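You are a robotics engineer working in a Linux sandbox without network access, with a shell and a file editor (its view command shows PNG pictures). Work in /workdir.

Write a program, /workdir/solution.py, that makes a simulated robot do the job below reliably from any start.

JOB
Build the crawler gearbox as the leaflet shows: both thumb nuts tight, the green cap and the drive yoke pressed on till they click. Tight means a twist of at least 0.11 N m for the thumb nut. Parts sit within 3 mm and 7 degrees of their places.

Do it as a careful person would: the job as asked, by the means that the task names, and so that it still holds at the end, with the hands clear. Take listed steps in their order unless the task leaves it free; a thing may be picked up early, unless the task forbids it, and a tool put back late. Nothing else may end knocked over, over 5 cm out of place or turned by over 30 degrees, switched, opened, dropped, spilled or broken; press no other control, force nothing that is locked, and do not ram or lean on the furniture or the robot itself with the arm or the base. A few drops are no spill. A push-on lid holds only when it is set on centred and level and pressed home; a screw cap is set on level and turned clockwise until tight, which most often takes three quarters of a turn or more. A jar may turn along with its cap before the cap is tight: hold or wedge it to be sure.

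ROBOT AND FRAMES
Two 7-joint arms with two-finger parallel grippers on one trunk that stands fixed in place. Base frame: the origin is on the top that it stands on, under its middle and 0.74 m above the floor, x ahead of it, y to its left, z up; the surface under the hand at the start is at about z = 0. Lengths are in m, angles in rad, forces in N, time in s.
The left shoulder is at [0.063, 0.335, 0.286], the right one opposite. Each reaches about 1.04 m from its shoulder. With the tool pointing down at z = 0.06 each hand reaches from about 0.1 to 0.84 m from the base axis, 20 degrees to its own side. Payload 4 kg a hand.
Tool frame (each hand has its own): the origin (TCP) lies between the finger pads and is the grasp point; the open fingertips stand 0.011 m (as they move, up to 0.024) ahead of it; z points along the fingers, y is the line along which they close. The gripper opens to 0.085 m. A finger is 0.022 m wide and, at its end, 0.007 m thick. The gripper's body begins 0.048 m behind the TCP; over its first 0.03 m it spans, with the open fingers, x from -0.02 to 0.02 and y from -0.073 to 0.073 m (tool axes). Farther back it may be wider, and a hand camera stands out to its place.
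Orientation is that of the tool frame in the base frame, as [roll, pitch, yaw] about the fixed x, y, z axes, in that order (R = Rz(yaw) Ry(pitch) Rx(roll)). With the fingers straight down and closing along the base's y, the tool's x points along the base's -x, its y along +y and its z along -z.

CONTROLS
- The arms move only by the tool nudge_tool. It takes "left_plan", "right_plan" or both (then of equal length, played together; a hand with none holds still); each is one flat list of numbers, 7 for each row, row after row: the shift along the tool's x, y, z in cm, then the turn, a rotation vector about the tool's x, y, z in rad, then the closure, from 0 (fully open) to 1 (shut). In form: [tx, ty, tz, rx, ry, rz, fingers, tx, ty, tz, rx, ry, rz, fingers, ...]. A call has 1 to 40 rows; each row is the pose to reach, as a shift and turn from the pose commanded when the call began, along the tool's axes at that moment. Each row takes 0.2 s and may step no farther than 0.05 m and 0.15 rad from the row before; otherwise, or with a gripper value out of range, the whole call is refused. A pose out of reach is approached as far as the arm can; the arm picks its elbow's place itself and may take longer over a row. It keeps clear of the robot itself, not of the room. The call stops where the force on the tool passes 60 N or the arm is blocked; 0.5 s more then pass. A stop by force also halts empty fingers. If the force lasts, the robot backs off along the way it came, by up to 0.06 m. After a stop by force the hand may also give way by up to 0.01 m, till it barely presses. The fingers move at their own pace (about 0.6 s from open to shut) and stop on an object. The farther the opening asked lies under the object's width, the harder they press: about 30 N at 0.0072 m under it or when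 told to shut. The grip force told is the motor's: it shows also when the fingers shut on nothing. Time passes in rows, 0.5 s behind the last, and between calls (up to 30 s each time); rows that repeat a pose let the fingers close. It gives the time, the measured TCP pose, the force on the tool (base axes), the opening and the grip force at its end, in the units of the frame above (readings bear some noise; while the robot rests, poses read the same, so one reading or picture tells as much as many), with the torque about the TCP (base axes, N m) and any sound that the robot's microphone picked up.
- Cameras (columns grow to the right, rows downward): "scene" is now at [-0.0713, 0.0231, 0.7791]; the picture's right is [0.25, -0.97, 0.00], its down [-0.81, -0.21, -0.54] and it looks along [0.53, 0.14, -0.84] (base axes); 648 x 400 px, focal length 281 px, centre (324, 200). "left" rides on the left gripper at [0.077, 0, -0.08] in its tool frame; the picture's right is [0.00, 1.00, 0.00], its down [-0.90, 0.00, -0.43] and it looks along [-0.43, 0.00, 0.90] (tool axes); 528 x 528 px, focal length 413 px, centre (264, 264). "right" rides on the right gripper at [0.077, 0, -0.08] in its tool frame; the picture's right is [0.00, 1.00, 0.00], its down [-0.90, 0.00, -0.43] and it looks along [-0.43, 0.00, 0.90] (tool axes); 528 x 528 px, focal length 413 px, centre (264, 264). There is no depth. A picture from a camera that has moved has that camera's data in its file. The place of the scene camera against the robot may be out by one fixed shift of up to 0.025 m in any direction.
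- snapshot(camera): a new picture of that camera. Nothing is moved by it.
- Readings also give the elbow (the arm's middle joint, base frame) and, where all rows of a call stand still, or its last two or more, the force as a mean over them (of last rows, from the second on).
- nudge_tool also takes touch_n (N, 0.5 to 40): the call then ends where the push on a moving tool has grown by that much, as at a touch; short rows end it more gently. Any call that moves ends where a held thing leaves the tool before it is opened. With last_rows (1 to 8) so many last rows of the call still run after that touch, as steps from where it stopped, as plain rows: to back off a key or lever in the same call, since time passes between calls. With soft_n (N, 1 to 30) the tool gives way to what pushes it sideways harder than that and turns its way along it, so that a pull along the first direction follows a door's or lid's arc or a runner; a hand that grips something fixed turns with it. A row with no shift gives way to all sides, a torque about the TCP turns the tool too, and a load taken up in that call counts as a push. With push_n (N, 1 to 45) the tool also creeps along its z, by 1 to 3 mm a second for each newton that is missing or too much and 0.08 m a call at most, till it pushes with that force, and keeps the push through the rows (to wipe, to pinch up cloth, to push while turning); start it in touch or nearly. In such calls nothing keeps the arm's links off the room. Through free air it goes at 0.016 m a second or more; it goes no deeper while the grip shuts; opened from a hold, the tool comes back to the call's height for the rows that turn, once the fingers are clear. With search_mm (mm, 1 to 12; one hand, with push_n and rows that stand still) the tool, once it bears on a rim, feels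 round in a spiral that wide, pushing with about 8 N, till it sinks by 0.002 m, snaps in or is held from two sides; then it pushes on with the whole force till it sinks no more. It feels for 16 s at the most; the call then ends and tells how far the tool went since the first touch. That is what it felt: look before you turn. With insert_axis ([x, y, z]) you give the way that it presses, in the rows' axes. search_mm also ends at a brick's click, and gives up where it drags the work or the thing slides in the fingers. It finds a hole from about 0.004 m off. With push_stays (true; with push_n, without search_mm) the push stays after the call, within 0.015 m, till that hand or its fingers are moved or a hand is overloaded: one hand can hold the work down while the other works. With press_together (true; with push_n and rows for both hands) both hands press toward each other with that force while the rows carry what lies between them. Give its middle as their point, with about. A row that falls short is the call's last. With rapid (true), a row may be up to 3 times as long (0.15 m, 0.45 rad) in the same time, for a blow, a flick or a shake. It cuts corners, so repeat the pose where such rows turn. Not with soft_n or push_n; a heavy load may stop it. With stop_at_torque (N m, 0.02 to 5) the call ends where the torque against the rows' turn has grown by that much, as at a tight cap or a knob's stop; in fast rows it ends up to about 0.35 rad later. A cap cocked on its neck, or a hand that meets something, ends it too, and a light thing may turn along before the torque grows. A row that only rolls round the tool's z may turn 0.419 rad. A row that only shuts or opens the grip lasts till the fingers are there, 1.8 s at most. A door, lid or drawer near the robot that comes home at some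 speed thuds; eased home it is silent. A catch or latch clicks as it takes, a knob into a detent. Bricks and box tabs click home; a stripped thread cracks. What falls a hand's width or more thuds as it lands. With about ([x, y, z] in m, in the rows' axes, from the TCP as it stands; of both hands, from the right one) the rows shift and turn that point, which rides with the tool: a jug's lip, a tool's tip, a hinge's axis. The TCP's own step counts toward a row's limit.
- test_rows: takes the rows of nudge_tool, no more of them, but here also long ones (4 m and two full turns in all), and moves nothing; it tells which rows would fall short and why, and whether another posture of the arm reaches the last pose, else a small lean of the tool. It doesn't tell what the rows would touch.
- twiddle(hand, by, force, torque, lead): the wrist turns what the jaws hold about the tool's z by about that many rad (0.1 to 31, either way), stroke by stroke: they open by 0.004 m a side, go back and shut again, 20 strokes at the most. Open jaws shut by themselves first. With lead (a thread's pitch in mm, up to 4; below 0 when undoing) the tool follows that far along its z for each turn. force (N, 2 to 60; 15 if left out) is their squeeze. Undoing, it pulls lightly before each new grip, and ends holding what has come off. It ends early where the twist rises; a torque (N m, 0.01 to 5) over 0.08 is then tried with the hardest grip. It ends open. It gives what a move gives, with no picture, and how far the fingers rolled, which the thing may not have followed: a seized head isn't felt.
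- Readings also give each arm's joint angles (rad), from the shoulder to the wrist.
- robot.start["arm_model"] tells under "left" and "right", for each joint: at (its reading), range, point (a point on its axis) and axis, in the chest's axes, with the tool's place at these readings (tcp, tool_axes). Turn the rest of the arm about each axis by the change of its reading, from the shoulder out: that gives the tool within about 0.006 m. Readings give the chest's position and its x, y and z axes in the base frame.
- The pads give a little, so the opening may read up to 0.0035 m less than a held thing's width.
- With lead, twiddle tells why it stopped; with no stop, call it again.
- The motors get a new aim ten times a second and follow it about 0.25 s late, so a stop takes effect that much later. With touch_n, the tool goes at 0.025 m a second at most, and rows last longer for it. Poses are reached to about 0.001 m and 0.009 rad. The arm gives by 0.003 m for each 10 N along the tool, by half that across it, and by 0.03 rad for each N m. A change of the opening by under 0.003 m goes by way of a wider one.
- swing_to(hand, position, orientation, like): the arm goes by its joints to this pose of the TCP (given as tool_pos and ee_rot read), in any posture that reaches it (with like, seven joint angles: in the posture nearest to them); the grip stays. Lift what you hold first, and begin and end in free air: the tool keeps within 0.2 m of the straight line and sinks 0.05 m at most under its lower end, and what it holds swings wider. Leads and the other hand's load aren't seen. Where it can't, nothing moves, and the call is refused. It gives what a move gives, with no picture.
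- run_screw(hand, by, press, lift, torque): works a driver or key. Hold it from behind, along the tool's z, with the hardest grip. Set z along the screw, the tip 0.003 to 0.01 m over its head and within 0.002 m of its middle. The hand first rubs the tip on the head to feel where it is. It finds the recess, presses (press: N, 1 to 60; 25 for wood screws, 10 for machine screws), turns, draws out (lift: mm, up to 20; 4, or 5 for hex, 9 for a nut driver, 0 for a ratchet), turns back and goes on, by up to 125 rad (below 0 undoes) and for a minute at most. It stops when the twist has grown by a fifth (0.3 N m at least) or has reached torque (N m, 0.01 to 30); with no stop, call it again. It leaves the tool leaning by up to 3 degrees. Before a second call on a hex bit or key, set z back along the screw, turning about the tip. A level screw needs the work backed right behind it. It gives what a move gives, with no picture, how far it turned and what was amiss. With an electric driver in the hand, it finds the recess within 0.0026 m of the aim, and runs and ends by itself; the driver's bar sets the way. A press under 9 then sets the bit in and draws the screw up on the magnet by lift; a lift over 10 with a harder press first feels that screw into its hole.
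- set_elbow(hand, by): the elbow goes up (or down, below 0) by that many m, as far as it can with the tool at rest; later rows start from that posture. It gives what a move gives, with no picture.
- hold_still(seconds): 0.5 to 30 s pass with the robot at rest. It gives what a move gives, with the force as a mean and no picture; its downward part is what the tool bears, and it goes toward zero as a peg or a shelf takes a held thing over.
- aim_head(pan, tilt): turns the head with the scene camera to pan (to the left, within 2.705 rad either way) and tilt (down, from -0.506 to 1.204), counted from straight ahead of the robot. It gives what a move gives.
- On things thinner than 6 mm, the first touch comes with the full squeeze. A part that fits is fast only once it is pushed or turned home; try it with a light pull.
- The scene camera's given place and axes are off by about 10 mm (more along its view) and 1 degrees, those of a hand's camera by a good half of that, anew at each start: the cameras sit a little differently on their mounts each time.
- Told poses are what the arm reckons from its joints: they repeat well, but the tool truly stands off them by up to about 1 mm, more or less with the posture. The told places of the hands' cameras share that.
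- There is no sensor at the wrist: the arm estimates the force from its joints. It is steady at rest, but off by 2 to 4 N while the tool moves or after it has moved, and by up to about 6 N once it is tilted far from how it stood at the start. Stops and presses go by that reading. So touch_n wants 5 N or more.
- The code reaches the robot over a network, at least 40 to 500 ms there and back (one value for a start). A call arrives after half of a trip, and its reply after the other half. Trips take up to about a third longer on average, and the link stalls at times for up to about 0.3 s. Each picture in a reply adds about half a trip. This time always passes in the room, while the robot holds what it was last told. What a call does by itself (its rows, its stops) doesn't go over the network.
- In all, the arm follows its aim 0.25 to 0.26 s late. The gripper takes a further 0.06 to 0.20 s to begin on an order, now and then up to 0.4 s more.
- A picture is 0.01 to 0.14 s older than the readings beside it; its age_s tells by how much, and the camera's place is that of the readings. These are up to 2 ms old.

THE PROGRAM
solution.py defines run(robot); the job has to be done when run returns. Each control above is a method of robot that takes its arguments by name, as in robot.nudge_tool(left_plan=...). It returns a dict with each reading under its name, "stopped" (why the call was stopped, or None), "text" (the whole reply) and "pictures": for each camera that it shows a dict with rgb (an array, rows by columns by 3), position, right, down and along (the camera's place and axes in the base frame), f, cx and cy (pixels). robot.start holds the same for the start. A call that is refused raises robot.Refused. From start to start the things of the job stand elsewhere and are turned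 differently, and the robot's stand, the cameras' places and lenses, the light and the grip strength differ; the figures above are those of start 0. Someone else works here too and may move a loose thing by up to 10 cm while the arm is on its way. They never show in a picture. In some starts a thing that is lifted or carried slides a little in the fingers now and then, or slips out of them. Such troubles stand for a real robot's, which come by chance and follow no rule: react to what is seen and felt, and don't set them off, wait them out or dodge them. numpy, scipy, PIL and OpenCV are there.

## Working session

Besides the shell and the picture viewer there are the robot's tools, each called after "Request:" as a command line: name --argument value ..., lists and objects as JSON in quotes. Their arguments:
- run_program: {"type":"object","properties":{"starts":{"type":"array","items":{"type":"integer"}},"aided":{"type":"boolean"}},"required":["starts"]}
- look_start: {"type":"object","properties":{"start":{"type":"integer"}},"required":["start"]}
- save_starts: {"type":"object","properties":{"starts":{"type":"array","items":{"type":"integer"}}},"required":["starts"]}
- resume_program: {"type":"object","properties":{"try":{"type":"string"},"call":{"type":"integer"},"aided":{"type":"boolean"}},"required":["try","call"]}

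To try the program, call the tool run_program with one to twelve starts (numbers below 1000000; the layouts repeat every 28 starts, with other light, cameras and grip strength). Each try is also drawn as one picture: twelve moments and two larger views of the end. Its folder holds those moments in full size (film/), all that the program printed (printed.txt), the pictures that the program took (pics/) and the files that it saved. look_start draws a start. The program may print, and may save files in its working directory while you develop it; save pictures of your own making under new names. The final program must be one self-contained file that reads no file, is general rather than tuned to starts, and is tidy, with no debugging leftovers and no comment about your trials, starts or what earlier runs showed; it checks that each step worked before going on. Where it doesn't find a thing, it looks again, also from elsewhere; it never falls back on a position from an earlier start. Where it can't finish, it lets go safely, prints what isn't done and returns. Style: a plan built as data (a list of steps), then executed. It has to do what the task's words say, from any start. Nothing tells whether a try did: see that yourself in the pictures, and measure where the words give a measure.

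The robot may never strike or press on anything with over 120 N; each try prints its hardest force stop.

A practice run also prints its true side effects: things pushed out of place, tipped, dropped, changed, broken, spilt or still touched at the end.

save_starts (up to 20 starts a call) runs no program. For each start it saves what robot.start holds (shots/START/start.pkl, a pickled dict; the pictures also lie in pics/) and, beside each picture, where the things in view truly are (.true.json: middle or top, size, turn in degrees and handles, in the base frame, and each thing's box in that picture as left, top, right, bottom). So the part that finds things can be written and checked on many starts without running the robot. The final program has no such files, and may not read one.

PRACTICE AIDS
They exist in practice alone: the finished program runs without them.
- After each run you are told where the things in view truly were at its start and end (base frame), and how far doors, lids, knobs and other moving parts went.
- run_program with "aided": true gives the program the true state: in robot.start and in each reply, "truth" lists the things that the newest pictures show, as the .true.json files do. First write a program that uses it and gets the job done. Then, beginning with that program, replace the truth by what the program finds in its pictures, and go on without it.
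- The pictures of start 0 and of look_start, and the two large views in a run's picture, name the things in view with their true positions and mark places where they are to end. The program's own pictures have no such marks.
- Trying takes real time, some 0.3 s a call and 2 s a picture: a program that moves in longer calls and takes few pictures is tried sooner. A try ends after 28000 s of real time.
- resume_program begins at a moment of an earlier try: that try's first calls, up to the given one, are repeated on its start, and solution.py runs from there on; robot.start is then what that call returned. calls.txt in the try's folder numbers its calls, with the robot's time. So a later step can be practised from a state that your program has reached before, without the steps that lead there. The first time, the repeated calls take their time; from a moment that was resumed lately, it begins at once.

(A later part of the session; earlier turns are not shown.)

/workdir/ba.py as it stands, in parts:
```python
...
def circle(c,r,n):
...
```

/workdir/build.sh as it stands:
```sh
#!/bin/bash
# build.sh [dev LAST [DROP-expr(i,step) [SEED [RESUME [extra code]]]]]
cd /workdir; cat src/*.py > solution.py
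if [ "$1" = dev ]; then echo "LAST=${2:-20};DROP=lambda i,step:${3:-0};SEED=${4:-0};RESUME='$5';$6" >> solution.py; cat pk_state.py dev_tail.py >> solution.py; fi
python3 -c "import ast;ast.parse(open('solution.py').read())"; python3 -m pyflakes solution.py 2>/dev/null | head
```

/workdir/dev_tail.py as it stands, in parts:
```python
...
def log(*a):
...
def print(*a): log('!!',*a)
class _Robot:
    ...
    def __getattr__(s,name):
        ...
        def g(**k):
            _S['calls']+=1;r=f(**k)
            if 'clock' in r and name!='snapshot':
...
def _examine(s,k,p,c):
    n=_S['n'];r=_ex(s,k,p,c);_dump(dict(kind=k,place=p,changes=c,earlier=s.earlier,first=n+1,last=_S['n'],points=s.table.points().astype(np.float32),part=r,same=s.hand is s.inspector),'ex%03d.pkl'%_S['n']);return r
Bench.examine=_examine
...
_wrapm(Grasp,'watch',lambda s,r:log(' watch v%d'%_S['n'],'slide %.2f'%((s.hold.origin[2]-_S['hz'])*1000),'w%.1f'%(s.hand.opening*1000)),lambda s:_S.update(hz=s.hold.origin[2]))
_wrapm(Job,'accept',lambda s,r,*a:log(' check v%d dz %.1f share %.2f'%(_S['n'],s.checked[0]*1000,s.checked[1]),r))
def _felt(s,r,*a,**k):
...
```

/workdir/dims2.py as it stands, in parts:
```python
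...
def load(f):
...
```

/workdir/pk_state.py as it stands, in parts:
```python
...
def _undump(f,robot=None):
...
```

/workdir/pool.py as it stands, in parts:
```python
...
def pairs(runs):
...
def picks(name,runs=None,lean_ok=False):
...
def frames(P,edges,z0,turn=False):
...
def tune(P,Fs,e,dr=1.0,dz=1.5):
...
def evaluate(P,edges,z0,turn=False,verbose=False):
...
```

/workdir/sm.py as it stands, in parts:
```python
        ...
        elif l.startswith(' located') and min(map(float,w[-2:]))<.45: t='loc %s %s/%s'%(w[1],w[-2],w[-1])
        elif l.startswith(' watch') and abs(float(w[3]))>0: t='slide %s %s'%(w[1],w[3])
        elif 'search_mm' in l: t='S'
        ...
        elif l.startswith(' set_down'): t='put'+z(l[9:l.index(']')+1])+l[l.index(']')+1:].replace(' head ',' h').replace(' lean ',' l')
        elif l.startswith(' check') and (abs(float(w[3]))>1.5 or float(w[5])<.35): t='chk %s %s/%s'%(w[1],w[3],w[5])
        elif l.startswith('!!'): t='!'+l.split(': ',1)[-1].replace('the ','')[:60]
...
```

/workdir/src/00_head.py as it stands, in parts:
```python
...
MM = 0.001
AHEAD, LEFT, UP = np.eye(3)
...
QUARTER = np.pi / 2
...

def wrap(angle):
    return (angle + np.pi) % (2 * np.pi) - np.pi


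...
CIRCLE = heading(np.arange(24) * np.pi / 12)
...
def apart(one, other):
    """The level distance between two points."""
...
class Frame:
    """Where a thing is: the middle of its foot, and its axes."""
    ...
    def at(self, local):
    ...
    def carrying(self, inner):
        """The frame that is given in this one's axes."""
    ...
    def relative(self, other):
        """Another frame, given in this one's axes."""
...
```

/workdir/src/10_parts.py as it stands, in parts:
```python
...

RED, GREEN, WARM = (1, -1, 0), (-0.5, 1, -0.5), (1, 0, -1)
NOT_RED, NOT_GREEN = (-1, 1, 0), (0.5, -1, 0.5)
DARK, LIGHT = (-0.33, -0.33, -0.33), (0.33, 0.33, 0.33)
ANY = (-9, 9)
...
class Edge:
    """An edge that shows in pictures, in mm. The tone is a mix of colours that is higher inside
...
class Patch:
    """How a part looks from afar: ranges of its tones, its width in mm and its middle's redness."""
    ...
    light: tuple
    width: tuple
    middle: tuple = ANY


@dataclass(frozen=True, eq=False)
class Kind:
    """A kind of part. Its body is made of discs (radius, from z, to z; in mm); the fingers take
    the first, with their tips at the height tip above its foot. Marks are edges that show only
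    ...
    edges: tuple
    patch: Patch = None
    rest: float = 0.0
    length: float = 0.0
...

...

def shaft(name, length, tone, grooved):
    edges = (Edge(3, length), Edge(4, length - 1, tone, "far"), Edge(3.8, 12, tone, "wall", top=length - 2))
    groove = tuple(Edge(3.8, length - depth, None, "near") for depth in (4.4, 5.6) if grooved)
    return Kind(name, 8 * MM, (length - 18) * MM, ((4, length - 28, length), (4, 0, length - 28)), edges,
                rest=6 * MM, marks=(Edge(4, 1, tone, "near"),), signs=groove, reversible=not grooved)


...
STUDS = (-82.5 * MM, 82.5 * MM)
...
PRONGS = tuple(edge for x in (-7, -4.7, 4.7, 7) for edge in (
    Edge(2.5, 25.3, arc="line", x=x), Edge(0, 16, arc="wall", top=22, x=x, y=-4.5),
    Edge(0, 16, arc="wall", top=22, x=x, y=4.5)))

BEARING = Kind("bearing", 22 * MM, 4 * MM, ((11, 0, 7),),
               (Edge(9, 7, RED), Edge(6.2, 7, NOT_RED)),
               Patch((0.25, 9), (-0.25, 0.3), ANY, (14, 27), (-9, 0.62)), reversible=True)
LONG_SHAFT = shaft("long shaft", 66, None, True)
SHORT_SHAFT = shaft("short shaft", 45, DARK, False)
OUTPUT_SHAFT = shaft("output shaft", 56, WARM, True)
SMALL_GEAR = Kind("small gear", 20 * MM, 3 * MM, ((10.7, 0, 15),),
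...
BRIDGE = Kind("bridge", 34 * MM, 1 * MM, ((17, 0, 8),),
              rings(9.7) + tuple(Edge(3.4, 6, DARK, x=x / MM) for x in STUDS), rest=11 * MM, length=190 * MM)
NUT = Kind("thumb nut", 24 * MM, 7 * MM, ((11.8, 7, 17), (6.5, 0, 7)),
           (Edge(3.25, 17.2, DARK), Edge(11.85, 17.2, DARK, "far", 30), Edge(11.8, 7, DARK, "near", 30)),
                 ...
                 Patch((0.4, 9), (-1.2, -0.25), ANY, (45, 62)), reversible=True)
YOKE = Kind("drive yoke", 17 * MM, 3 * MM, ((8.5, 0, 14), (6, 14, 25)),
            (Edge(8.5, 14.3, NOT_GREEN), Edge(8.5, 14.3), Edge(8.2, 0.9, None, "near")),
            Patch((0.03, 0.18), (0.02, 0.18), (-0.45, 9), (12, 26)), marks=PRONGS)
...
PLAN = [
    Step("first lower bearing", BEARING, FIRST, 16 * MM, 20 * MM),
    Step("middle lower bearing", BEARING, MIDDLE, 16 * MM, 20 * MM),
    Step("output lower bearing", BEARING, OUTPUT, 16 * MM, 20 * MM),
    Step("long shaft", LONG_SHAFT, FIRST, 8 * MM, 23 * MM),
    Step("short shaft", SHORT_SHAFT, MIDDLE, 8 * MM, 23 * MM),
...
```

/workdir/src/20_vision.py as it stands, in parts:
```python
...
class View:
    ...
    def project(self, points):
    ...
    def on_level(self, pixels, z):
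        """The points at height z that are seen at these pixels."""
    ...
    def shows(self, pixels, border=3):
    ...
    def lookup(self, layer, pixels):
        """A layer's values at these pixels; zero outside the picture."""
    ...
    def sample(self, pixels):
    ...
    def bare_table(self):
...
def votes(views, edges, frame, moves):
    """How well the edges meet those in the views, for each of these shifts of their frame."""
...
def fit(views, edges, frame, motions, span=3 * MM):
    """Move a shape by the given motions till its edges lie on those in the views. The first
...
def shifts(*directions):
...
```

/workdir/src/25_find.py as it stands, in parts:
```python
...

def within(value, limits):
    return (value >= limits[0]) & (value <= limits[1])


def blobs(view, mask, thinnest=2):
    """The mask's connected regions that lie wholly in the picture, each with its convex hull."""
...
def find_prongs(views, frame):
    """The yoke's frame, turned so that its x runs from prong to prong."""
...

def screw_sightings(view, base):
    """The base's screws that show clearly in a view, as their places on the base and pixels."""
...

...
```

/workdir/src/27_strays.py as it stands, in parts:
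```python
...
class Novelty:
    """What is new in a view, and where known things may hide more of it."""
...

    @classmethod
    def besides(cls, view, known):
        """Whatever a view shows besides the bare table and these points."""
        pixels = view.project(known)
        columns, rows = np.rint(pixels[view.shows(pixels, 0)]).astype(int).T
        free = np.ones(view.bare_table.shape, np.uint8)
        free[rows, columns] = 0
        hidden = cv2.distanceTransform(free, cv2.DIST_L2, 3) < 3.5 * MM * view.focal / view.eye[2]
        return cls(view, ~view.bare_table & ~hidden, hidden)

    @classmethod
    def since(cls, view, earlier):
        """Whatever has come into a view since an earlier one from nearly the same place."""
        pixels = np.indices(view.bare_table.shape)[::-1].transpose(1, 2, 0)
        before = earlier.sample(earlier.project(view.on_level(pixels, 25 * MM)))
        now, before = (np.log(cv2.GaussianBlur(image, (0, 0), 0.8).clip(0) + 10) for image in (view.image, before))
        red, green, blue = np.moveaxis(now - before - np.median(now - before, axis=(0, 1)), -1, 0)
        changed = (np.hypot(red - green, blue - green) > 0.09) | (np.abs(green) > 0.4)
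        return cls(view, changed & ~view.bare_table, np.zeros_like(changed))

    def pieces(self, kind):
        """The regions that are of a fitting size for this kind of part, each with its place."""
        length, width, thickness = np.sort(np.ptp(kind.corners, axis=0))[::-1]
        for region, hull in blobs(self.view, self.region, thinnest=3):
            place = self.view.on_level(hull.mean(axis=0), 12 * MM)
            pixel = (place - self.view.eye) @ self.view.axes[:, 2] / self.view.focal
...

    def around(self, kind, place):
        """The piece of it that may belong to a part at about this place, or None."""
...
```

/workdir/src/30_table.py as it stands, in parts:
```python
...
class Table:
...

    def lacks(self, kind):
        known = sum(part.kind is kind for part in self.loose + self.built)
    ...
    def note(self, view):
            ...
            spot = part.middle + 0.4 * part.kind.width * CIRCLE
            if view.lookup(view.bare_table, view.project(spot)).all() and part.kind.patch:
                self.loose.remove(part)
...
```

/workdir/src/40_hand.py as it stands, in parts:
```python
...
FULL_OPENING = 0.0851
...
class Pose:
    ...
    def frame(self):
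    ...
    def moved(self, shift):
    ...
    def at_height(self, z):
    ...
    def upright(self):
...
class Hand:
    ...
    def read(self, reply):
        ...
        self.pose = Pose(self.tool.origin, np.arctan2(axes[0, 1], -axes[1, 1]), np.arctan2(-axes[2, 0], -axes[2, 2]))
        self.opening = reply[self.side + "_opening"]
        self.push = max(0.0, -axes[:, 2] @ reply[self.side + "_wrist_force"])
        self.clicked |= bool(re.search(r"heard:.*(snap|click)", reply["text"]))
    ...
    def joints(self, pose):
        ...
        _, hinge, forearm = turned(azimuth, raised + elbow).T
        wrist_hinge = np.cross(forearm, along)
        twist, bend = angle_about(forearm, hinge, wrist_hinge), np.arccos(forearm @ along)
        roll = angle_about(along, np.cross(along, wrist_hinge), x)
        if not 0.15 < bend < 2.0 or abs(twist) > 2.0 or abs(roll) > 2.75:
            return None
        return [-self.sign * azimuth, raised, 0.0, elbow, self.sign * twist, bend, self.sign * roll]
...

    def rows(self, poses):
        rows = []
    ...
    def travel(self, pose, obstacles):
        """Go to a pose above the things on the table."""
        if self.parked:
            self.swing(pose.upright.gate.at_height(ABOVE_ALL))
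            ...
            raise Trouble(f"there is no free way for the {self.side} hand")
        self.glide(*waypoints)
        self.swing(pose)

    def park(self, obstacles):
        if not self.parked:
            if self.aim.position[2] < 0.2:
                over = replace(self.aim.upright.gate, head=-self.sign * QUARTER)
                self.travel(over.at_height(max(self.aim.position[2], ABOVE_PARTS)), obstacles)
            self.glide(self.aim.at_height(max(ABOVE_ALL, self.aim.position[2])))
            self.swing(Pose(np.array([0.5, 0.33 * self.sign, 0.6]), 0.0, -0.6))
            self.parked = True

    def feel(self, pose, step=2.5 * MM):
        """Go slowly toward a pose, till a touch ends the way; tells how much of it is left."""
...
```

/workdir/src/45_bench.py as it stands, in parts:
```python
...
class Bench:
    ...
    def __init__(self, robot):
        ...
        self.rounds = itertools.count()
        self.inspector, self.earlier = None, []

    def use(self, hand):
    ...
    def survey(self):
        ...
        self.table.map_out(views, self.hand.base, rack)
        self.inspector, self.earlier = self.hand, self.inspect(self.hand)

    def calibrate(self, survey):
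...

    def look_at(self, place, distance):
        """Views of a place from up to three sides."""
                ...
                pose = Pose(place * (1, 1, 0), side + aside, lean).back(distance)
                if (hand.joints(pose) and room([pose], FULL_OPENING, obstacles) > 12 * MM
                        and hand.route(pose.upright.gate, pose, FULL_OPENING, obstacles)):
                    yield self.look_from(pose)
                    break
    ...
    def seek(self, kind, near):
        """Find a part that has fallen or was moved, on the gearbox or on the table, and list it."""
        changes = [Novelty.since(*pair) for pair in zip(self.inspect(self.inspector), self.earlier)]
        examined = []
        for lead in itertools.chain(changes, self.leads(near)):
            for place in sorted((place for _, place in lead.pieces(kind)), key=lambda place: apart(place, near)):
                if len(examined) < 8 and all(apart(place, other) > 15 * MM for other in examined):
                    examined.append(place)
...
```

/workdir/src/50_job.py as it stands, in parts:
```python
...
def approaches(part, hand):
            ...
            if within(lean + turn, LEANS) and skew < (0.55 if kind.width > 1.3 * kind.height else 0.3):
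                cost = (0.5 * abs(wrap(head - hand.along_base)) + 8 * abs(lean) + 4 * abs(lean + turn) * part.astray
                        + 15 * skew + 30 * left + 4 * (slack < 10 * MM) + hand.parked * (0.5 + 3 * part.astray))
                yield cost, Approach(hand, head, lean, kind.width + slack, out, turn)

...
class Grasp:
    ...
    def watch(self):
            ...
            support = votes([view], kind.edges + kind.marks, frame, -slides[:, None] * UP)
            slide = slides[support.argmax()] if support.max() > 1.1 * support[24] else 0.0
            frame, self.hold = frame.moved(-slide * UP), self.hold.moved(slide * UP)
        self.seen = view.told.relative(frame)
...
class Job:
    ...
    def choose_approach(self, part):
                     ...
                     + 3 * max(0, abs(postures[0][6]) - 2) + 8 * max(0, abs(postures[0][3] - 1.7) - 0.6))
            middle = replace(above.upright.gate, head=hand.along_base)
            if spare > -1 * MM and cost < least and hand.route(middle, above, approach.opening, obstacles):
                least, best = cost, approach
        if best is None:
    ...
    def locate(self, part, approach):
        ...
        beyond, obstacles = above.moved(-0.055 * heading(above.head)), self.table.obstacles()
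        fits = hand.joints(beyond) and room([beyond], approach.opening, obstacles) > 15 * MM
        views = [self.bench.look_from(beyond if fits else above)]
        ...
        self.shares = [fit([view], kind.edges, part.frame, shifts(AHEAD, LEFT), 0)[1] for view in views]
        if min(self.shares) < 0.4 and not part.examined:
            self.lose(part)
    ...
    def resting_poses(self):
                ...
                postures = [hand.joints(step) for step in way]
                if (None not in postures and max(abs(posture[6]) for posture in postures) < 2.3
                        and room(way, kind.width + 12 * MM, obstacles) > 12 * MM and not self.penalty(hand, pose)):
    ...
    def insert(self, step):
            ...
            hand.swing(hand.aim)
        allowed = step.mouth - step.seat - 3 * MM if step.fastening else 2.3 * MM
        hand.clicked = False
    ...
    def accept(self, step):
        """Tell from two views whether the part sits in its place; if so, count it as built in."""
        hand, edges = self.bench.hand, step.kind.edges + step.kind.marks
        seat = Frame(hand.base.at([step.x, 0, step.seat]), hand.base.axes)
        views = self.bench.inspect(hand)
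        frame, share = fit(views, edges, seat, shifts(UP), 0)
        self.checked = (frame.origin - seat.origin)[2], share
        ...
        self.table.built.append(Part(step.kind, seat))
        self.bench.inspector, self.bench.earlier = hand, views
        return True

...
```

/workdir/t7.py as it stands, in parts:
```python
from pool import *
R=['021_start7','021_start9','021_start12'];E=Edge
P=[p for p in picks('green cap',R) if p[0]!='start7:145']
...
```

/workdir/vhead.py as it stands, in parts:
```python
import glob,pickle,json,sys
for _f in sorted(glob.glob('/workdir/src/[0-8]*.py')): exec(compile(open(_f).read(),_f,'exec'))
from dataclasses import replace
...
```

```bash
cd /workdir; cat > exv.py <<'E'
from vhead import *
def exload(run,n):
    d=_undump(f'/workdir/runs/{run}/ex{n:03d}.pkl');d['views']=[loadv(run,i) for i in range(d['first'],d['last']+1)]
    d['changes']=[Novelty.since(c.view,e) for c,e in zip(d['changes'],d['earlier'])];d['close']=[Novelty.besides(v,d['points']) for v in d['views']];return d
def tile(N,kind,place,part,size=150,half=None):
    V=N.view;c=V.project(part.middle if part else place);half=half or (kind.reach*1.6+.004)*V.focal/np.linalg.norm(V.eye-place);k=size/(2*half)
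    M=np.array([[k,0,size/2-k*c[0]],[0,k,size/2-k*c[1]]]);im=cv2.warpAffine(V.rgb,M,(size,size),flags=cv2.INTER_CUBIC);im=np.clip(255*(im/255.)**0.7,0,255).astype(np.uint8)
    for m,col in ((N.hidden,(0,0,0)),(N.region,(255,0,255))):
        cv2.drawContours(im,cv2.findContours((cv2.warpAffine(m.astype(np.float32),M,(size,size))>.5).astype(np.uint8),cv2.RETR_LIST,cv2.CHAIN_APPROX_NONE)[0],-1,col,1)
    if part:
        for h in kind.hulls: cv2.polylines(im,[cv2.convexHull(((V.project(part.frame.at(h))-c)*k+size/2).astype(np.int32))],True,(0,255,255),1)
        cv2.circle(im,tuple(((V.project(part.frame.at(kind.height*UP))-c)*k+size/2).astype(int).tolist()),3,(255,255,0),-1)
    return im
if __name__=='__main__':
    ims=[]
    for a in sys.argv[1:]:
        r,n=a.split(':');d=exload(r,int(n));L=(d['close']+d['changes'])[:5]
        ims+=[label(tile(N,d['kind'],d['place'],d['part']),a[-7:] if not i else '') for i,N in enumerate(L)]+[np.zeros((150,150,3),np.uint8)]*(5-len(L))
    sheet(ims,5)
E
python3 exv.py 022_start5:33 022_start5:38 022_start5:41 022_start5:212 022_start8:70
```

```text
Traceback (most recent call last):
  File "/workdir/exv.py", line 17, in <module>
    r,n=a.split(':');d=exload(r,int(n));L=(d['close']+d['changes'])[:5]
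                       ~~~~~~^^^^^^^^^^
  File "/workdir/exv.py", line 3, in exload
    d=_undump(f'/workdir/runs/{run}/ex{n:03d}.pkl');d['views']=[loadv(run,i) for i in range(d['first'],d['last']+1)]
      ^^^^^^^
NameError: name '_undump' is not defined
```

```bash
cd /workdir; echo "undump=_undump" >> vhead.py; sed -i 's/d=_undump/d=undump/' exv.py; python3 exv.py 022_start5:33 022_start5:38 022_start5:41 022_start5:212 022_start8:70; python3 - <<'E'
exec(open('/workdir/vhead.py').read())
import re
# commanded vs measured TCP height at the grasp of bearings
for r in ('021_start9','021_start12','022_start4','022_start8','022_start10','022_start5'):
    zs=[]
    for f in sorted(glob.glob(f'runs/{r}/v*.pkl'))[:200]:
        d=pickle.load(open(f,'rb'))
        if d['held'] and d['held'][0]=='bearing' and d['tool'][0][2]<.035: zs.append('%s%.1f/%.1f'%(d['side'][0],d['tool'][0][2]*1000,d['opening']*1000))
    print(r,*zs)
E
```

```text
021_start9 r28.1/21.9 l27.3/21.9 r27.8/21.9 r27.6/21.9 r28.1/21.6 r27.5/21.9
021_start12 r27.4/21.6 r27.9/21.6 l27.8/22.1 l28.4/22.1 r27.8/21.6 l27.8/22.1
022_start4 r27.8/21.2 r27.7/22.0 r27.9/21.2 l27.7/22.0 r27.8/21.2 l28.2/21.2
022_start8 r27.7/21.6 l28.0/21.6 r27.7/22.1 l28.1/21.6 r27.8/21.6 l27.8/21.6
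022_start10 l27.8/21.5 l28.3/21.5 l28.0/21.1 l28.2/21.5 l28.2/21.5 l28.3/21.5
022_start5 r28.1/21.5 r27.9/21.1 r28.0/21.5 r27.9/21.8 r28.2/21.8 r27.7/21.5
```

View /tmp/m.png

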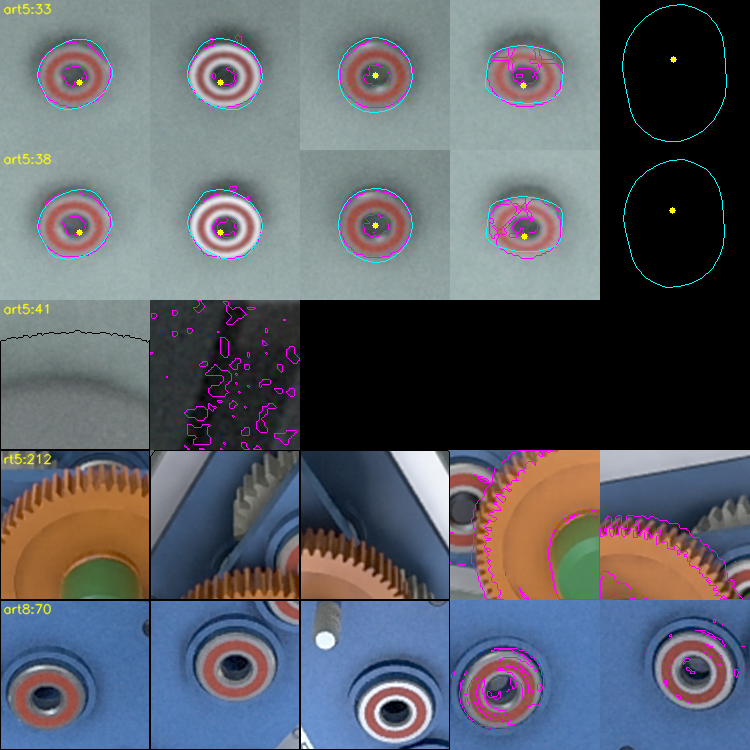

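```bash
cd /workdir; for r in 4 5 8 10; do awk '/^STEP/{s=$2} /foot/{ if(s<3||(s>11&&s<15)){gsub(/[\[\]]/," ");printf "%s:%.1f ",s,$4-(s<3?16:46)}}' runs/022_start$r/log.txt; echo; done; cat > t15.py <<'E'
from exv import *
ims=[]
for r,n,k in (('022_start5',212,0),('022_start8',70,0)):
    d=exload(r,n);V,E=d['changes'][k].view,d['earlier'][k]
    print((V.eye-E.eye)*1000,Rotation.from_matrix(V.axes.T@E.axes).as_rotvec()*1000,np.median(V.image,(0,1)),np.median(E.image,(0,1)))
    px=np.indices((528,528))[::-1].transpose(1,2,0);B=E.sample(E.project(V.on_level(px,.025)))
    c=V.project(loadv(r,n).base.origin+.03*UP).astype(int);w=np.s_[max(c[1]-80,0):c[1]+80,60:470]
    ims+=[cv2.resize(x[w].clip(0,255).astype(np.uint8),(430,168)) for x in (V.image,B,128+4*(V.image-B),np.dstack([d['changes'][k].region*255]*3))]
sheet(ims,2)
E
python3 t15.py
```

```text
0:0.2 1:0.4 2:0.3 12:-45.8 12:0.3 13:0.3 14:-0.3 
0:-10.3 0:-10.2 0:2.5 1:2.6 2:0.2 12:0.2 13:-0.1 14:-46.0 14:0.5 
0:0.2 1:-0.1 2:0.5 12:0.0 13:-46.0 13:0.2 14:2.0 
0:-16.1 0:0.4 1:3.3 2:0.3 12:0.0 13:0.2 14:-0.3 
[ 0.67 -0.88  0.09] [-3.32 -3.44  6.93] [117.2  128.78 132.75] [125.69 137.04 141.18]
[ 0.81 -0.2  -0.08] [0.42 2.39 3.79] [ 91.7  109.98 134.2 ] [ 89.46 107.31 130.76]
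```

View /tmp/m.png

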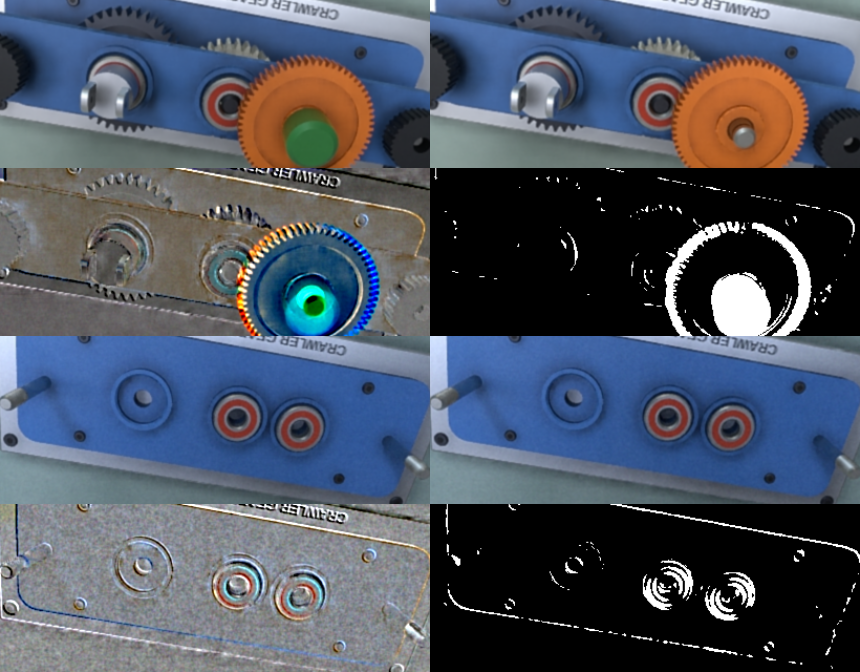

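```bash
cd /workdir; python3 - <<'E'
def sub(p,*pairs):
    p='/workdir/src/'+p;s=open(p).read()
    for a,b in zip(pairs[::2],pairs[1::2]):
        assert a in s,(p,a);s=s.replace(a,b)
    open(p,'w').write(s)
s=open('/workdir/src/27_strays.py').read()
a=s.index('    @classmethod\n    def since');b=s.index('    def around(')
sub('27_strays.py',s[a:b],'''    @classmethod
    def since(cls, view, earlier, known):
        """Whatever has come into a view, besides these points, since an earlier view from nearly
        the same place: the pixels whose tones lie outside those that were around them."""
        pixels = np.indices(view.bare_table.shape)[::-1].transpose(1, 2, 0)
        pixels = earlier.project(view.on_level(pixels, 25 * MM))
        changed = ~earlier.shows(pixels, 0) & False
        for now, before, allowed in zip(view.tones, earlier.tones, (0.06, 0.07, 0.35)):
            low, high = (earlier.lookup(extreme(before, np.ones((5, 5))), pixels) for extreme in (cv2.erode, cv2.dilate))
            changed |= np.maximum(low - now, now - high) > allowed + 0.15 * np.abs(now)
        novelty = cls.besides(view, known)
        return replace(novelty, region=novelty.region & changed & earlier.shows(pixels))

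    def pieces(self, kind):
        """The regions whose size and colour may be this kind of part's, each with its place."""
        length, width, thickness = np.sort(np.ptp(kind.corners, axis=0))[::-1]
        coloured = np.all(list(map(within, self.view.tones, astuple(kind.patch))), axis=0)
        for region, hull in blobs(self.view, self.region, thinnest=3):
            place = self.view.on_level(hull.mean(axis=0), 12 * MM)
            pixel = (place - self.view.eye) @ self.view.axes[:, 2] / self.view.focal
            fits = within(region.sum() * pixel ** 2, (0.3 * width * thickness, 3 * length * width))
            if fits and coloured[region].mean() > 0.12:
                yield region, place

''','changed = ~earlier.shows(pixels, 0) & False','changed = np.zeros_like(view.bare_table)')
sub('10_parts.py','def shaft(name, length, tone, grooved):','def shaft(name, length, tone, patch, grooved):',
 '''(4, 0, length - 28)), edges,
''','''(4, 0, length - 28)), edges, patch,
''',
 'shaft("long shaft", 66, None, True)','shaft("long shaft", 66, None, Patch((0.03, 0.25), (-0.1, 0.3), (-0.9, 9)), grooved=True)',
 'shaft("short shaft", 45, DARK, False)','shaft("short shaft", 45, DARK, Patch((-0.1, 0.2), (-0.05, 0.35), (-9, -0.3)), grooved=False)',
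 'shaft("output shaft", 56, WARM, True)','shaft("output shaft", 56, WARM, Patch((0.08, 0.5), (-1.2, -0.2), ANY), grooved=True)',
 '    width: tuple\n    middle','    width: tuple = ANY\n    middle',
 '    patch: Patch = None\n','    patch: Patch\n',
 'x=x / MM) for x in STUDS), rest=11','x=x / MM) for x in STUDS),\n              Patch((-9, -0.1), (0.25, 9), ANY), rest=11',
 '22 * MM, 4 * MM, ((11','22 * MM, 3.2 * MM, ((11')
sub('30_table.py',' and part.kind.patch:',' and not part.kind.rest:')
sub('40_hand.py','''        wrist_hinge = np.cross(forearm, along)
        twist, bend = angle_about(forearm, hinge, wrist_hinge), np.arccos(forearm @ along)
        roll = angle_about(along, np.cross(along, wrist_hinge), x)
        if not 0.15 < bend < 2.0 or abs(twist) > 2.0 or abs(roll) > 2.75:
''','''        wrist_hinge, bend = np.cross(forearm, along), np.arccos(forearm @ along)
        if abs(angle_about(forearm, hinge, wrist_hinge)) > 2.0:
            wrist_hinge, bend = -wrist_hinge, -bend
        twist, roll = angle_about(forearm, hinge, wrist_hinge), angle_about(along, np.cross(along, wrist_hinge), x)
        if abs(bend) > 2.0 or abs(roll) > 2.75:
''',
'''    def rows(self, poses):''','''    def gets_to(self, pose, opening, obstacles):
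        middle = replace(pose.upright.gate, head=-self.sign * QUARTER)
        return bool(self.joints(pose) and self.route(middle, pose, opening, obstacles))

    def rows(self, poses):''',
'''        """Go to a pose above the things on the table."""
''','''        """Go to a pose above the things on the table. Only a far leaning hand is left as it comes."""
''',
'''        self.glide(*waypoints)
        self.swing(pose)
''','''        self.glide(*waypoints)
        if pose.lean > -0.35:
            self.straighten(pose)

    def straighten(self, pose):
        """Swing into the plain posture; where the arm is far from it, high above the table."""
        if np.abs(np.subtract(self.joints(pose), self.angles)).max() > 0.9 and pose.position[2] < 0.25:
            high = pose.at_height(0.27)
            self.glide(high)
            self.swing(high)
            self.glide(pose)
        self.swing(pose)
''',
'''        self.opening = reply[self.side + "_opening"]
''','''        self.opening, self.angles = reply[self.side + "_opening"], reply[self.side + "_joint angles"]
''')
sub('45_bench.py','''        self.inspector, self.earlier = None, []
''','''        self.inspector, self.earlier, self.earlier_loose = None, [], None
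''',
'''        self.inspector, self.earlier = self.hand, self.inspect(self.hand)
''','''        self.remember(self.inspect(self.hand))
''',
'''    def look_at(self''','''    def remember(self, views):
        """Keep views of the gearbox as it should be, to tell later what has fallen onto it."""
        self.inspector, self.earlier = self.hand, views
        self.earlier_loose = np.concatenate([self.table.clutter] + [part.outline for part in self.table.loose])

    def look_at(self''',
'''                if (hand.joints(pose) and room([pose], FULL_OPENING, obstacles) > 12 * MM
                        and hand.route(pose.upright.gate, pose, FULL_OPENING, obstacles)):
''','''                if room([pose], FULL_OPENING, obstacles) > 12 * MM and hand.gets_to(pose, FULL_OPENING, obstacles):
''',
'''        changes = [Novelty.since(*pair) for pair in zip(self.inspect(self.inspector), self.earlier)]
        examined = []
        for lead in itertools.chain(changes, self.leads(near)):
            for place in sorted((place for _, place in lead.pieces(kind)), key=lambda place: apart(place, near)):
''','''        changes = [Novelty.since(view, earlier, self.earlier_loose)
                   for view, earlier in zip(self.inspect(self.inspector), self.earlier)]
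        examined = []
        for lead in itertools.chain(changes, self.leads(near)):
            places = [place for _, place in lead.pieces(kind) if self.table.covers(place)]
            for place in sorted(places, key=lambda place: apart(place, near)):
''')
sub('30_table.py','''    def lacks(self''','''    def covers(self, place):
        return within(place[:2], (self.cells[0, 0, :2], self.cells[-1, -1, :2])).all()

    def lacks(self''')
sub('50_job.py','+ 8 * abs(lean) + 4 * abs(lean + turn) * part.astray\n','+ 8 * abs(lean)\n                        + (4 * abs(lean + turn) if part.astray else 7 * (lean > 0))\n',
'''            middle = replace(above.upright.gate, head=hand.along_base)
            if spare > -1 * MM and cost < least and hand.route(middle, above, approach.opening, obstacles):
''','''            if spare > -1 * MM and cost < least and hand.gets_to(above, approach.opening, obstacles):
''',
'fits = hand.joints(beyond) and room([beyond], approach.opening, obstacles) > 15 * MM','fits = room([beyond], approach.opening, obstacles) > 15 * MM and hand.gets_to(beyond, approach.opening, obstacles)',
'if min(self.shares) < 0.4 and not part.examined:','if (min(self.shares) < 0.25 or np.mean(self.shares) < 0.45) and not part.examined:',
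'if step.fastening else 2.3 * MM','if step.fastening else 1.9 * MM',
'fit(views, edges, seat, shifts(UP), 0)','fit(views, edges, seat, shifts(AHEAD, LEFT, UP), 2 * MM)',
'        self.bench.inspector, self.bench.earlier = hand, views\n','        self.bench.remember(views)\n',
'max(abs(posture[6]) for posture in postures) < 2.3','max(abs(posture[6]) for posture in postures) < 2.6')
E
sed -i "s/earlier=s.earlier,first/earlier=s.earlier,el=s.earlier_loose.astype(np.float32),first/; s/            _S\['calls'\]+=1;r=f(\*\*k)/            _S['calls']+=1;r=f(**k)\n            if r.get('clock',0)>4200: raise RuntimeError('dev time limit')/" dev_tail.py
sed -i "s/Novelty.since(c.view,e)/Novelty.since(c.view,e,d.get('el',np.zeros((1,3))))/" exv.py
cat > t16.py <<'E'
from vhead import *
import collections,re
# check: positives / negatives ; watch: gains
P=collections.defaultdict(list);N=collections.defaultdict(list);W=collections.defaultdict(list)
for r in ['022_start%d'%i for i in (4,5,8,10)]:
    prev=None;seen=None
    for l in open(f'runs/{r}/log.txt'):
        if l.startswith('STEP'): st=int(l.split()[1]);step=PLAN[st];done=0
        if l.startswith(' approach'): seen=None
        if l.startswith(' check') and not done:
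            n=int(l.split()[1][1:]);Vs=[loadv(r,n-1),loadv(r,n)];done=1
            for D,vs in ((P,Vs),(N,prev)):
                if vs:
                    b=vs[0].base;seat=Frame(b.at([step.x,0,step.seat]),b.axes);F,s=fit(vs,step.kind.edges+step.kind.marks,seat,shifts(AHEAD,LEFT,UP),2*MM);d=(F.origin-seat.origin)/MM
                    D[step.kind.name].append((s,np.hypot(*d[:2]),d[2]))
            prev=Vs
        if l.startswith(' watch'):
            V=loadv(r,int(l.split()[1][1:]));k,h=V.held;E=k.edges+k.marks
            if seen is None: seen=V.told.relative(fit([V],E,V.tool.carrying(h),shifts(AHEAD,LEFT),1.5*MM)[0]);continue
            F=V.told.carrying(seen);sl=np.linspace(-6,6,49)*MM;s=votes([V],E,F,-sl[:,None]*UP)
            s2=votes([V],E,F.moved(2*MM*UP),-sl[:,None]*UP)
            W[k.name].append((s.max()/s[24],sl[s.argmax()]/MM,s2.max()/s2[24],sl[s2.argmax()]/MM))
for k in P:
    p,n,w=np.array(P[k]),np.array(N[k]),np.array(W[k])
    print('%-12s pos %.2f lat %.1f dz %.1f..%.1f neg %.2f | still max %.2f |s|%.1f  moved min %.2f err %.1f'%(k,p[:,0].min(),p[:,1].max(),p[:,2].min(),p[:,2].max(),n[:,0].max(),w[:,0].max(),np.abs(w[:,1]).max(),w[:,2].min(),np.abs(w[:,3]-2).max()))
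E
python3 t16.py; grep -m3 -A2 "approach green" runs/022_start10/log.txt | cut -c1-150 | head -3;  grep -B3 "fingers touched" runs/022_start10/log.txt | cut -c1-220
```

```text
bearing      pos 0.71 lat 1.2 dz -0.6..0.7 neg 0.28 | still max 1.00 |s|0.2  moved min 1.72 err 0.2
long shaft   pos 0.60 lat 0.4 dz -0.5..0.2 neg 0.33 | still max 1.00 |s|0.0  moved min 1.18 err 0.0
short shaft  pos 0.37 lat 1.9 dz 0.1..0.3 neg 0.43 | still max 1.16 |s|5.0  moved min 1.13 err 5.0
output shaft pos 0.62 lat 0.5 dz -0.6..-0.0 neg 0.24 | still max 1.00 |s|0.0  moved min 1.76 err 0.0
small gear   pos 0.64 lat 0.8 dz -0.1..0.6 neg 0.32 | still max 1.02 |s|0.2  moved min 2.73 err 0.2
idler gear   pos 0.57 lat 0.4 dz -0.8..0.1 neg 0.22 | still max 1.00 |s|0.0  moved min 1.95 err 0.0
large gear   pos 0.50 lat 1.0 dz -0.4..0.2 neg 0.25 | still max 1.02 |s|0.2  moved min 2.08 err 0.2
spacer       pos 0.75 lat 0.9 dz -0.7..0.5 neg 0.24 | still max 1.01 |s|0.2  moved min 1.78 err 0.2
bridge       pos 0.59 lat 0.5 dz -0.6..-0.0 neg 0.35 | still max 1.03 |s|0.2  moved min 1.30 err 0.2
thumb nut    pos 0.72 lat 0.3 dz -0.7..-0.1 neg 0.29 | still max 1.00 |s|0.0  moved min 2.51 err 0.0
spur gear    pos 0.61 lat 0.8 dz -0.4..0.1 neg 0.19 | still max 1.01 |s|0.2  moved min 2.18 err 0.2
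drive yoke   pos 0.53 lat 0.5 dz -1.2..-0.2 neg 0.38 | still max 1.01 |s|0.2  moved min 1.18 err 0.2
green cap    pos 0.67 lat 2.1 dz 0.7..1.2 neg 0.45 | still max 1.07 |s|0.8  moved min 1.52 err 0.8
 approach green cap [ 101.9 -442.7    0. ] right head -1.05 lean 0.65 turn 0.00 slack 12 call 977
!! green cap: there is no free way for the right hand
 approach green cap [ 101.9 -442.7    0. ] right head -0.52 lean 0.65 turn 0.00 slack 12 call 979
 approach green cap [ 101.9 -442.7    0. ] left head 0.52 lean 0.65 turn 0.00 slack 12 call 993
 located v165 [ 102.  -443.8    0. ] yaw 0.000 shares 0.91 0.88
  #1010 nudge_tool {'touch_n': 6.0} t1964 [ 113.  -437.1   36.9] F [2.0, -1.1, 0.6] M [0.1, 0.04, -0.09] w29.6 left hand out of reach, approached as far as the arm can: row 6 (row 6: the arm would meet the robot's body; 
!! green cap: the fingers touched something beside the green cap
```

```bash
cd /workdir; cat > t17.py <<'E'
from vhead import *
ims=[];k=SHORT_SHAFT
for r in ['022_start%d'%i for i in (5,8,10)]:
    L=open(f'runs/{r}/log.txt').read().split('STEP 4 ')[1].split('STEP 5')[0].split('\n')
    for l in [l for l in L if l.startswith(' watch')][:2]:
        V=loadv(r,int(l.split()[1][1:]));h=V.held[1] if not ims or len(ims)%4==0 else h;ims.append(draw(V,(Edge(3,45),),V.tool.carrying(h),half=45,size=190))
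    n=int([l for l in L if l.startswith(' check')][0].split()[1][1:])
    for V in (loadv(r,n-1),loadv(r,n)): ims.append(draw(V,k.edges+k.marks,Frame(V.base.at([MIDDLE,0,.008]),V.base.axes),half=32,size=190))
sheet(ims,4)
E
python3 t17.py
```

```text
(no output)
```

View /tmp/m.png

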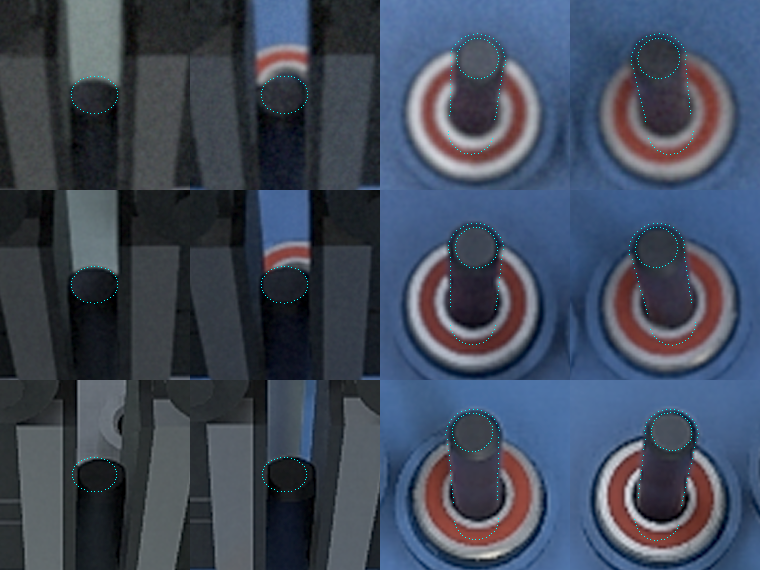

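```bash
cd /workdir; cat > sub.py <<'E'
def sub(p,*pairs):
    p='/workdir/src/'+p;s=open(p).read()
    for a,b in zip(pairs[::2],pairs[1::2]):
        assert a in s,(p,a);s=s.replace(a,b)
    open(p,'w').write(s)
E
python3 - <<'E'
from sub import sub
sub('10_parts.py','Edge(3.8, 12, tone, "wall"','Edge(3.8, 17, tone, "wall"',
'''    middle: tuple = ANY
''','''    middle: tuple = ANY

    def matches(self, view):
        """The pixels of a view that have its colour."""
        return np.all(list(map(within, view.tones, (self.red, self.blue, self.light))), axis=0)
''')
sub('27_strays.py','np.all(list(map(within, self.view.tones, astuple(kind.patch))), axis=0)','kind.patch.matches(self.view)')
sub('25_find.py','''def within(value, limits):
    return (value >= limits[0]) & (value <= limits[1])


''','','''def screw_sightings(''','''def sits_at(views, kind, seat):
    """Whether the views show a part of this kind in its seat, by its edges and by its colour."""
    frame, share = fit(views, kind.edges, seat, shifts(AHEAD, LEFT, UP), 2 * MM)
    radius, _, top = kind.body[0]
    face = frame.at(top * MM * UP + np.linspace(0.5, 0.9, 5)[:, None, None] * radius * MM * CIRCLE)
    coloured = np.mean([view.lookup(kind.patch.matches(view), view.project(face)) for view in views])
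    sits_at.last = (frame.origin - seat.origin)[2], share, coloured
    return share > 0.4 and coloured > 0.2 and np.linalg.norm(frame.origin - seat.origin) < 3 * MM


def screw_sightings(''')
sub('00_head.py','def wrap(angle):','''def within(value, limits):
    return (value >= limits[0]) & (value <= limits[1])


def wrap(angle):''')
sub('50_job.py','''            slide = slides[support.argmax()] if support.max() > 1.1 * support[24] else 0.0
''','''            slide = slides[np.argmax(support * (1 - 0.03 * np.abs(slides) / MM))]
''','''        hand, edges = self.bench.hand, step.kind.edges + step.kind.marks
''','''        hand = self.bench.hand
''','''        frame, share = fit(views, edges, seat, shifts(AHEAD, LEFT, UP), 2 * MM)
        self.checked = (frame.origin - seat.origin)[2], share
        if share < 0.3 or np.linalg.norm(frame.origin - seat.origin) > 2.5 * MM:
''','''        if not sits_at(views, step.kind, seat):
''')
E
sed -i "s/(_S\['n'\],s.checked\[0\]\*1000,s.checked\[1\]),r))/(_S['n'],sits_at.last[0]*1000,sits_at.last[1]),r,'col %.2f'%sits_at.last[2]))/" dev_tail.py
sed -i "s/abs(float(w\[3\]))>0: t='slide/abs(float(w[3]))>.6: t='slide/; s/float(w\[5\])<.35): t='chk %s %s\/%s'%(w\[1\],w\[3\],w\[5\])/float(w[5])<.45 or float(w[8])<.3): t='chk %s %s\/%s\/%s'%(w[1],w[3],w[5],w[8])/" sm.py
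cat > t16.py <<'E'
from vhead import *
import collections,re
P=collections.defaultdict(list);N=collections.defaultdict(list)
for r in sys.argv[1:]:
    prev=None
    for l in open(f'runs/{r}/log.txt'):
        if l.startswith('STEP'): st=int(l.split()[1]);step=PLAN[st];done=0
        if l.startswith(' check') and not done:
            n=int(l.split()[1][1:]);Vs=[loadv(r,n-1),loadv(r,n)];done=1
            for D,vs in ((P,Vs),(N,prev)):
                if vs: b=vs[0].base;ok=sits_at(vs,step.kind,Frame(b.at([step.x,0,step.seat]),b.axes));D[step.kind.name].append((ok,*sits_at.last))
            prev=Vs
for k in P:
    p,n=np.array(P[k]),np.array(N[k]);print('%-12s pos ok %.2f share %.2f col %.2f | neg ok %.2f share %.2f col %.2f'%(k,p[:,0].mean(),p[:,2].min(),p[:,3].min(),n[:,0].mean(),n[:,2].max(),n[:,3].max()))
E
python3 t16.py 022_start{4,5,8,10}; ./build.sh dev 11 "0.55 if i in (0,1,2) else 0.9"
```

```text
bearing      pos ok 1.00 share 0.71 col 0.51 | neg ok 0.00 share 0.28 col 0.00
long shaft   pos ok 1.00 share 0.67 col 0.84 | neg ok 0.00 share 0.31 col 0.01
short shaft  pos ok 1.00 share 0.59 col 0.78 | neg ok 0.00 share 0.40 col 0.21
output shaft pos ok 1.00 share 0.75 col 0.86 | neg ok 0.00 share 0.25 col 0.00
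small gear   pos ok 1.00 share 0.64 col 0.69 | neg ok 0.00 share 0.32 col 0.00
idler gear   pos ok 1.00 share 0.57 col 0.66 | neg ok 0.00 share 0.22 col 0.03
large gear   pos ok 1.00 share 0.50 col 0.93 | neg ok 0.00 share 0.25 col 0.03
spacer       pos ok 1.00 share 0.75 col 0.82 | neg ok 0.00 share 0.24 col 0.00
bridge       pos ok 1.00 share 0.59 col 0.92 | neg ok 0.00 share 0.35 col 0.09
thumb nut    pos ok 1.00 share 0.72 col 1.00 | neg ok 0.00 share 0.29 col 0.02
spur gear    pos ok 1.00 share 0.61 col 1.00 | neg ok 0.00 share 0.19 col 0.00
drive yoke   pos ok 0.00 share 0.35 col 0.63 | neg ok 0.00 share 0.25 col 0.16
green cap    pos ok 1.00 share 0.67 col 0.98 | neg ok 0.00 share 0.45 col 0.00
```

```bash
cd /workdir; cat > t18.py <<'E'
from pool import *
R=['021_start7','021_start9','021_start12']+['022_start%d'%i for i in (4,5,8,10)]
P=picks('drive yoke',R);Fs=frames(P,YOKE.edges,0);Fs=[fit(p[1],YOKE.edges+PRONGS,F,shifts(AHEAD,LEFT),0)[0] for p,F in zip(P,Fs)]
for e in (Edge(8.5,14,None,'far'),Edge(8.5,13.5,None,'near'),Edge(8.3,.5,None,'near'),Edge(8.5,2,None,'wall',top=12),Edge(4,14),Edge(4,14,DARK)): print(tune(P,Fs,e))
ims=[]
for p,F in list(zip(P,Fs))[3:6]:
    r='022_'+p[0].split(':')[0].replace('_','');r=r if 'start' in r else r.replace('tart','start')
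    ims+=[draw(V,YOKE.edges+PRONGS,F,half=h,size=200) for V,h in zip(p[1],(42,58))]
    n=int([l for l in open(f'runs/{r}/log.txt').read().split('STEP 18')[1].split('\n') if l.startswith(' check')][0].split()[1][1:])
    ims+=[draw(V,YOKE.edges+PRONGS,Frame(V.base.at([OUTPUT,0,.053]),V.base.axes),half=45,size=200) for V in (loadv(r,n-1),loadv(r,n))]
sheet(ims,4)
E
python3 t18.py | cut -c1-130
```

```text
(Edge(radius=8.75, z=13.34, tone=None, arc='far', teeth=0, top=0.0, x=0.0, y=0.0), np.float32(11.833515))
(Edge(radius=8.38, z=13.31, tone=None, arc='near', teeth=0, top=0.0, x=0.0, y=0.0), np.float32(14.664882))
(Edge(radius=7.92, z=-0.34, tone=None, arc='near', teeth=0, top=0.0, x=0.0, y=0.0), np.float32(9.758078))
(Edge(radius=8.5, z=2.0, tone=None, arc='wall', teeth=0, top=12, x=0.0, y=0.0), np.float64(10.951512100870774))
(Edge(radius=4.5, z=15.31, tone=None, arc='all', teeth=0, top=0.0, x=0.0, y=0.0), np.float32(3.4681416))
(Edge(radius=4.31, z=15.21, tone=(-0.33, -0.33, -0.33), arc='all', teeth=0, top=0.0, x=0.0, y=0.0), np.float32(0.4148444))
```

View /tmp/m.png

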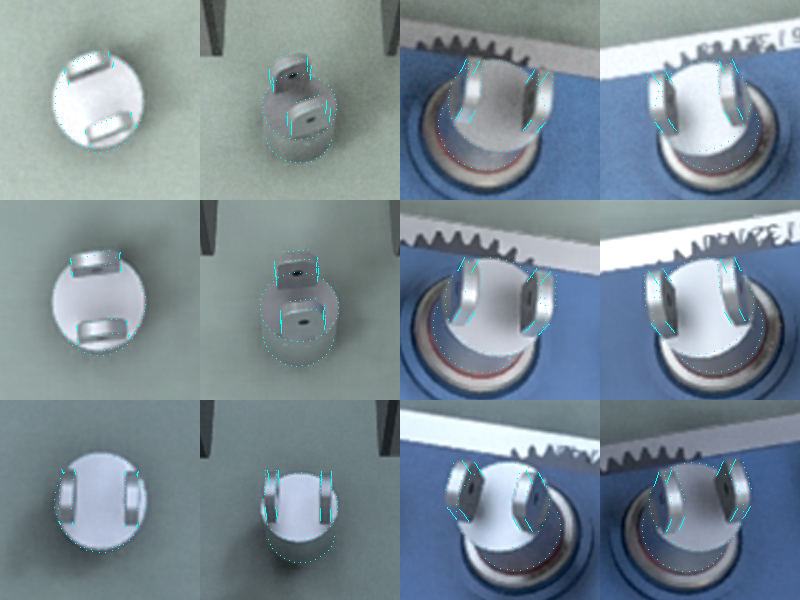

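```bash
cd /workdir; python3 - <<'E'
from sub import sub
sub('10_parts.py','((8.5, 0, 14), (6, 14, 25))','((8.5, 0, 13.3), (6.5, 13.3, 24.3))','(Edge(8.5, 14.3, NOT_GREEN), Edge(8.5, 14.3), Edge(8.2, 0.9, None, "near"))','(Edge(8.55, 13.3), Edge(8.1, 0, None, "near"), Edge(8.5, 2, None, "wall", top=12))',
'Edge(2.5, 25.3, arc','Edge(2.5, 24.3, arc','Edge(0, 16, arc="wall", top=22, x=x, y=-4.5)','Edge(0, 15, arc="wall", top=21, x=x, y=-4.5)','Edge(0, 16, arc="wall", top=22, x=x, y=4.5)','Edge(0, 15, arc="wall", top=21, x=x, y=4.5)',
'''RED, GREEN, WARM = (1, -1, 0), (-0.5, 1, -0.5), (1, 0, -1)
NOT_RED, NOT_GREEN = (-1, 1, 0), (0.5, -1, 0.5)
''','''RED, NOT_RED, WARM = (1, -1, 0), (-1, 1, 0), (1, 0, -1)
''')
E
python3 t16.py 022_start{4,5,8,10} | grep yoke; python3 - <<'E'
from pool import *
R=['021_start7','021_start9','021_start12']+['022_start%d'%i for i in (4,5,8,10)]
P=picks('drive yoke',R);print(evaluate(P,YOKE.edges,0))
print([(round(wrap(2*(find_prongs(p[1],F).yaw-p[3].yaw))/2*57,1),[round(fit([V],YOKE.edges,F,shifts(AHEAD,LEFT),0)[1],2) for V in p[1]]) for p,F in zip(P,frames(P,YOKE.edges,0))].__repr__().replace('np.float64',''))
E
sed -i 's/>4200: raise/>3600: raise/' dev_tail.py; ./build.sh dev 11 "0.5 if i in (0,1,2) else 0.85"
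```

```text
drive yoke   pos ok 1.00 share 0.60 col 0.64 | neg ok 0.00 share 0.55 col 0.18
z -0.22±0.47 max 1.1 share 0.79 min 0.68| hand bias [0.17 0.3 ] sd [0.82 1.12] drift sd [0.55 1.04] max 2.6 share 0.52 min 0.37
[((0.4), [(0.91), (0.76)]), ((-7.9), [(0.76), (0.68)]), ((0.2), [(0.99), (0.72)]), ((-0.3), [(0.92), (0.81)]), ((-0.1), [(0.83), (0.77)]), ((0.2), [(0.92), (0.72)]), ((-0.1), [(0.92), (0.71)])]
```

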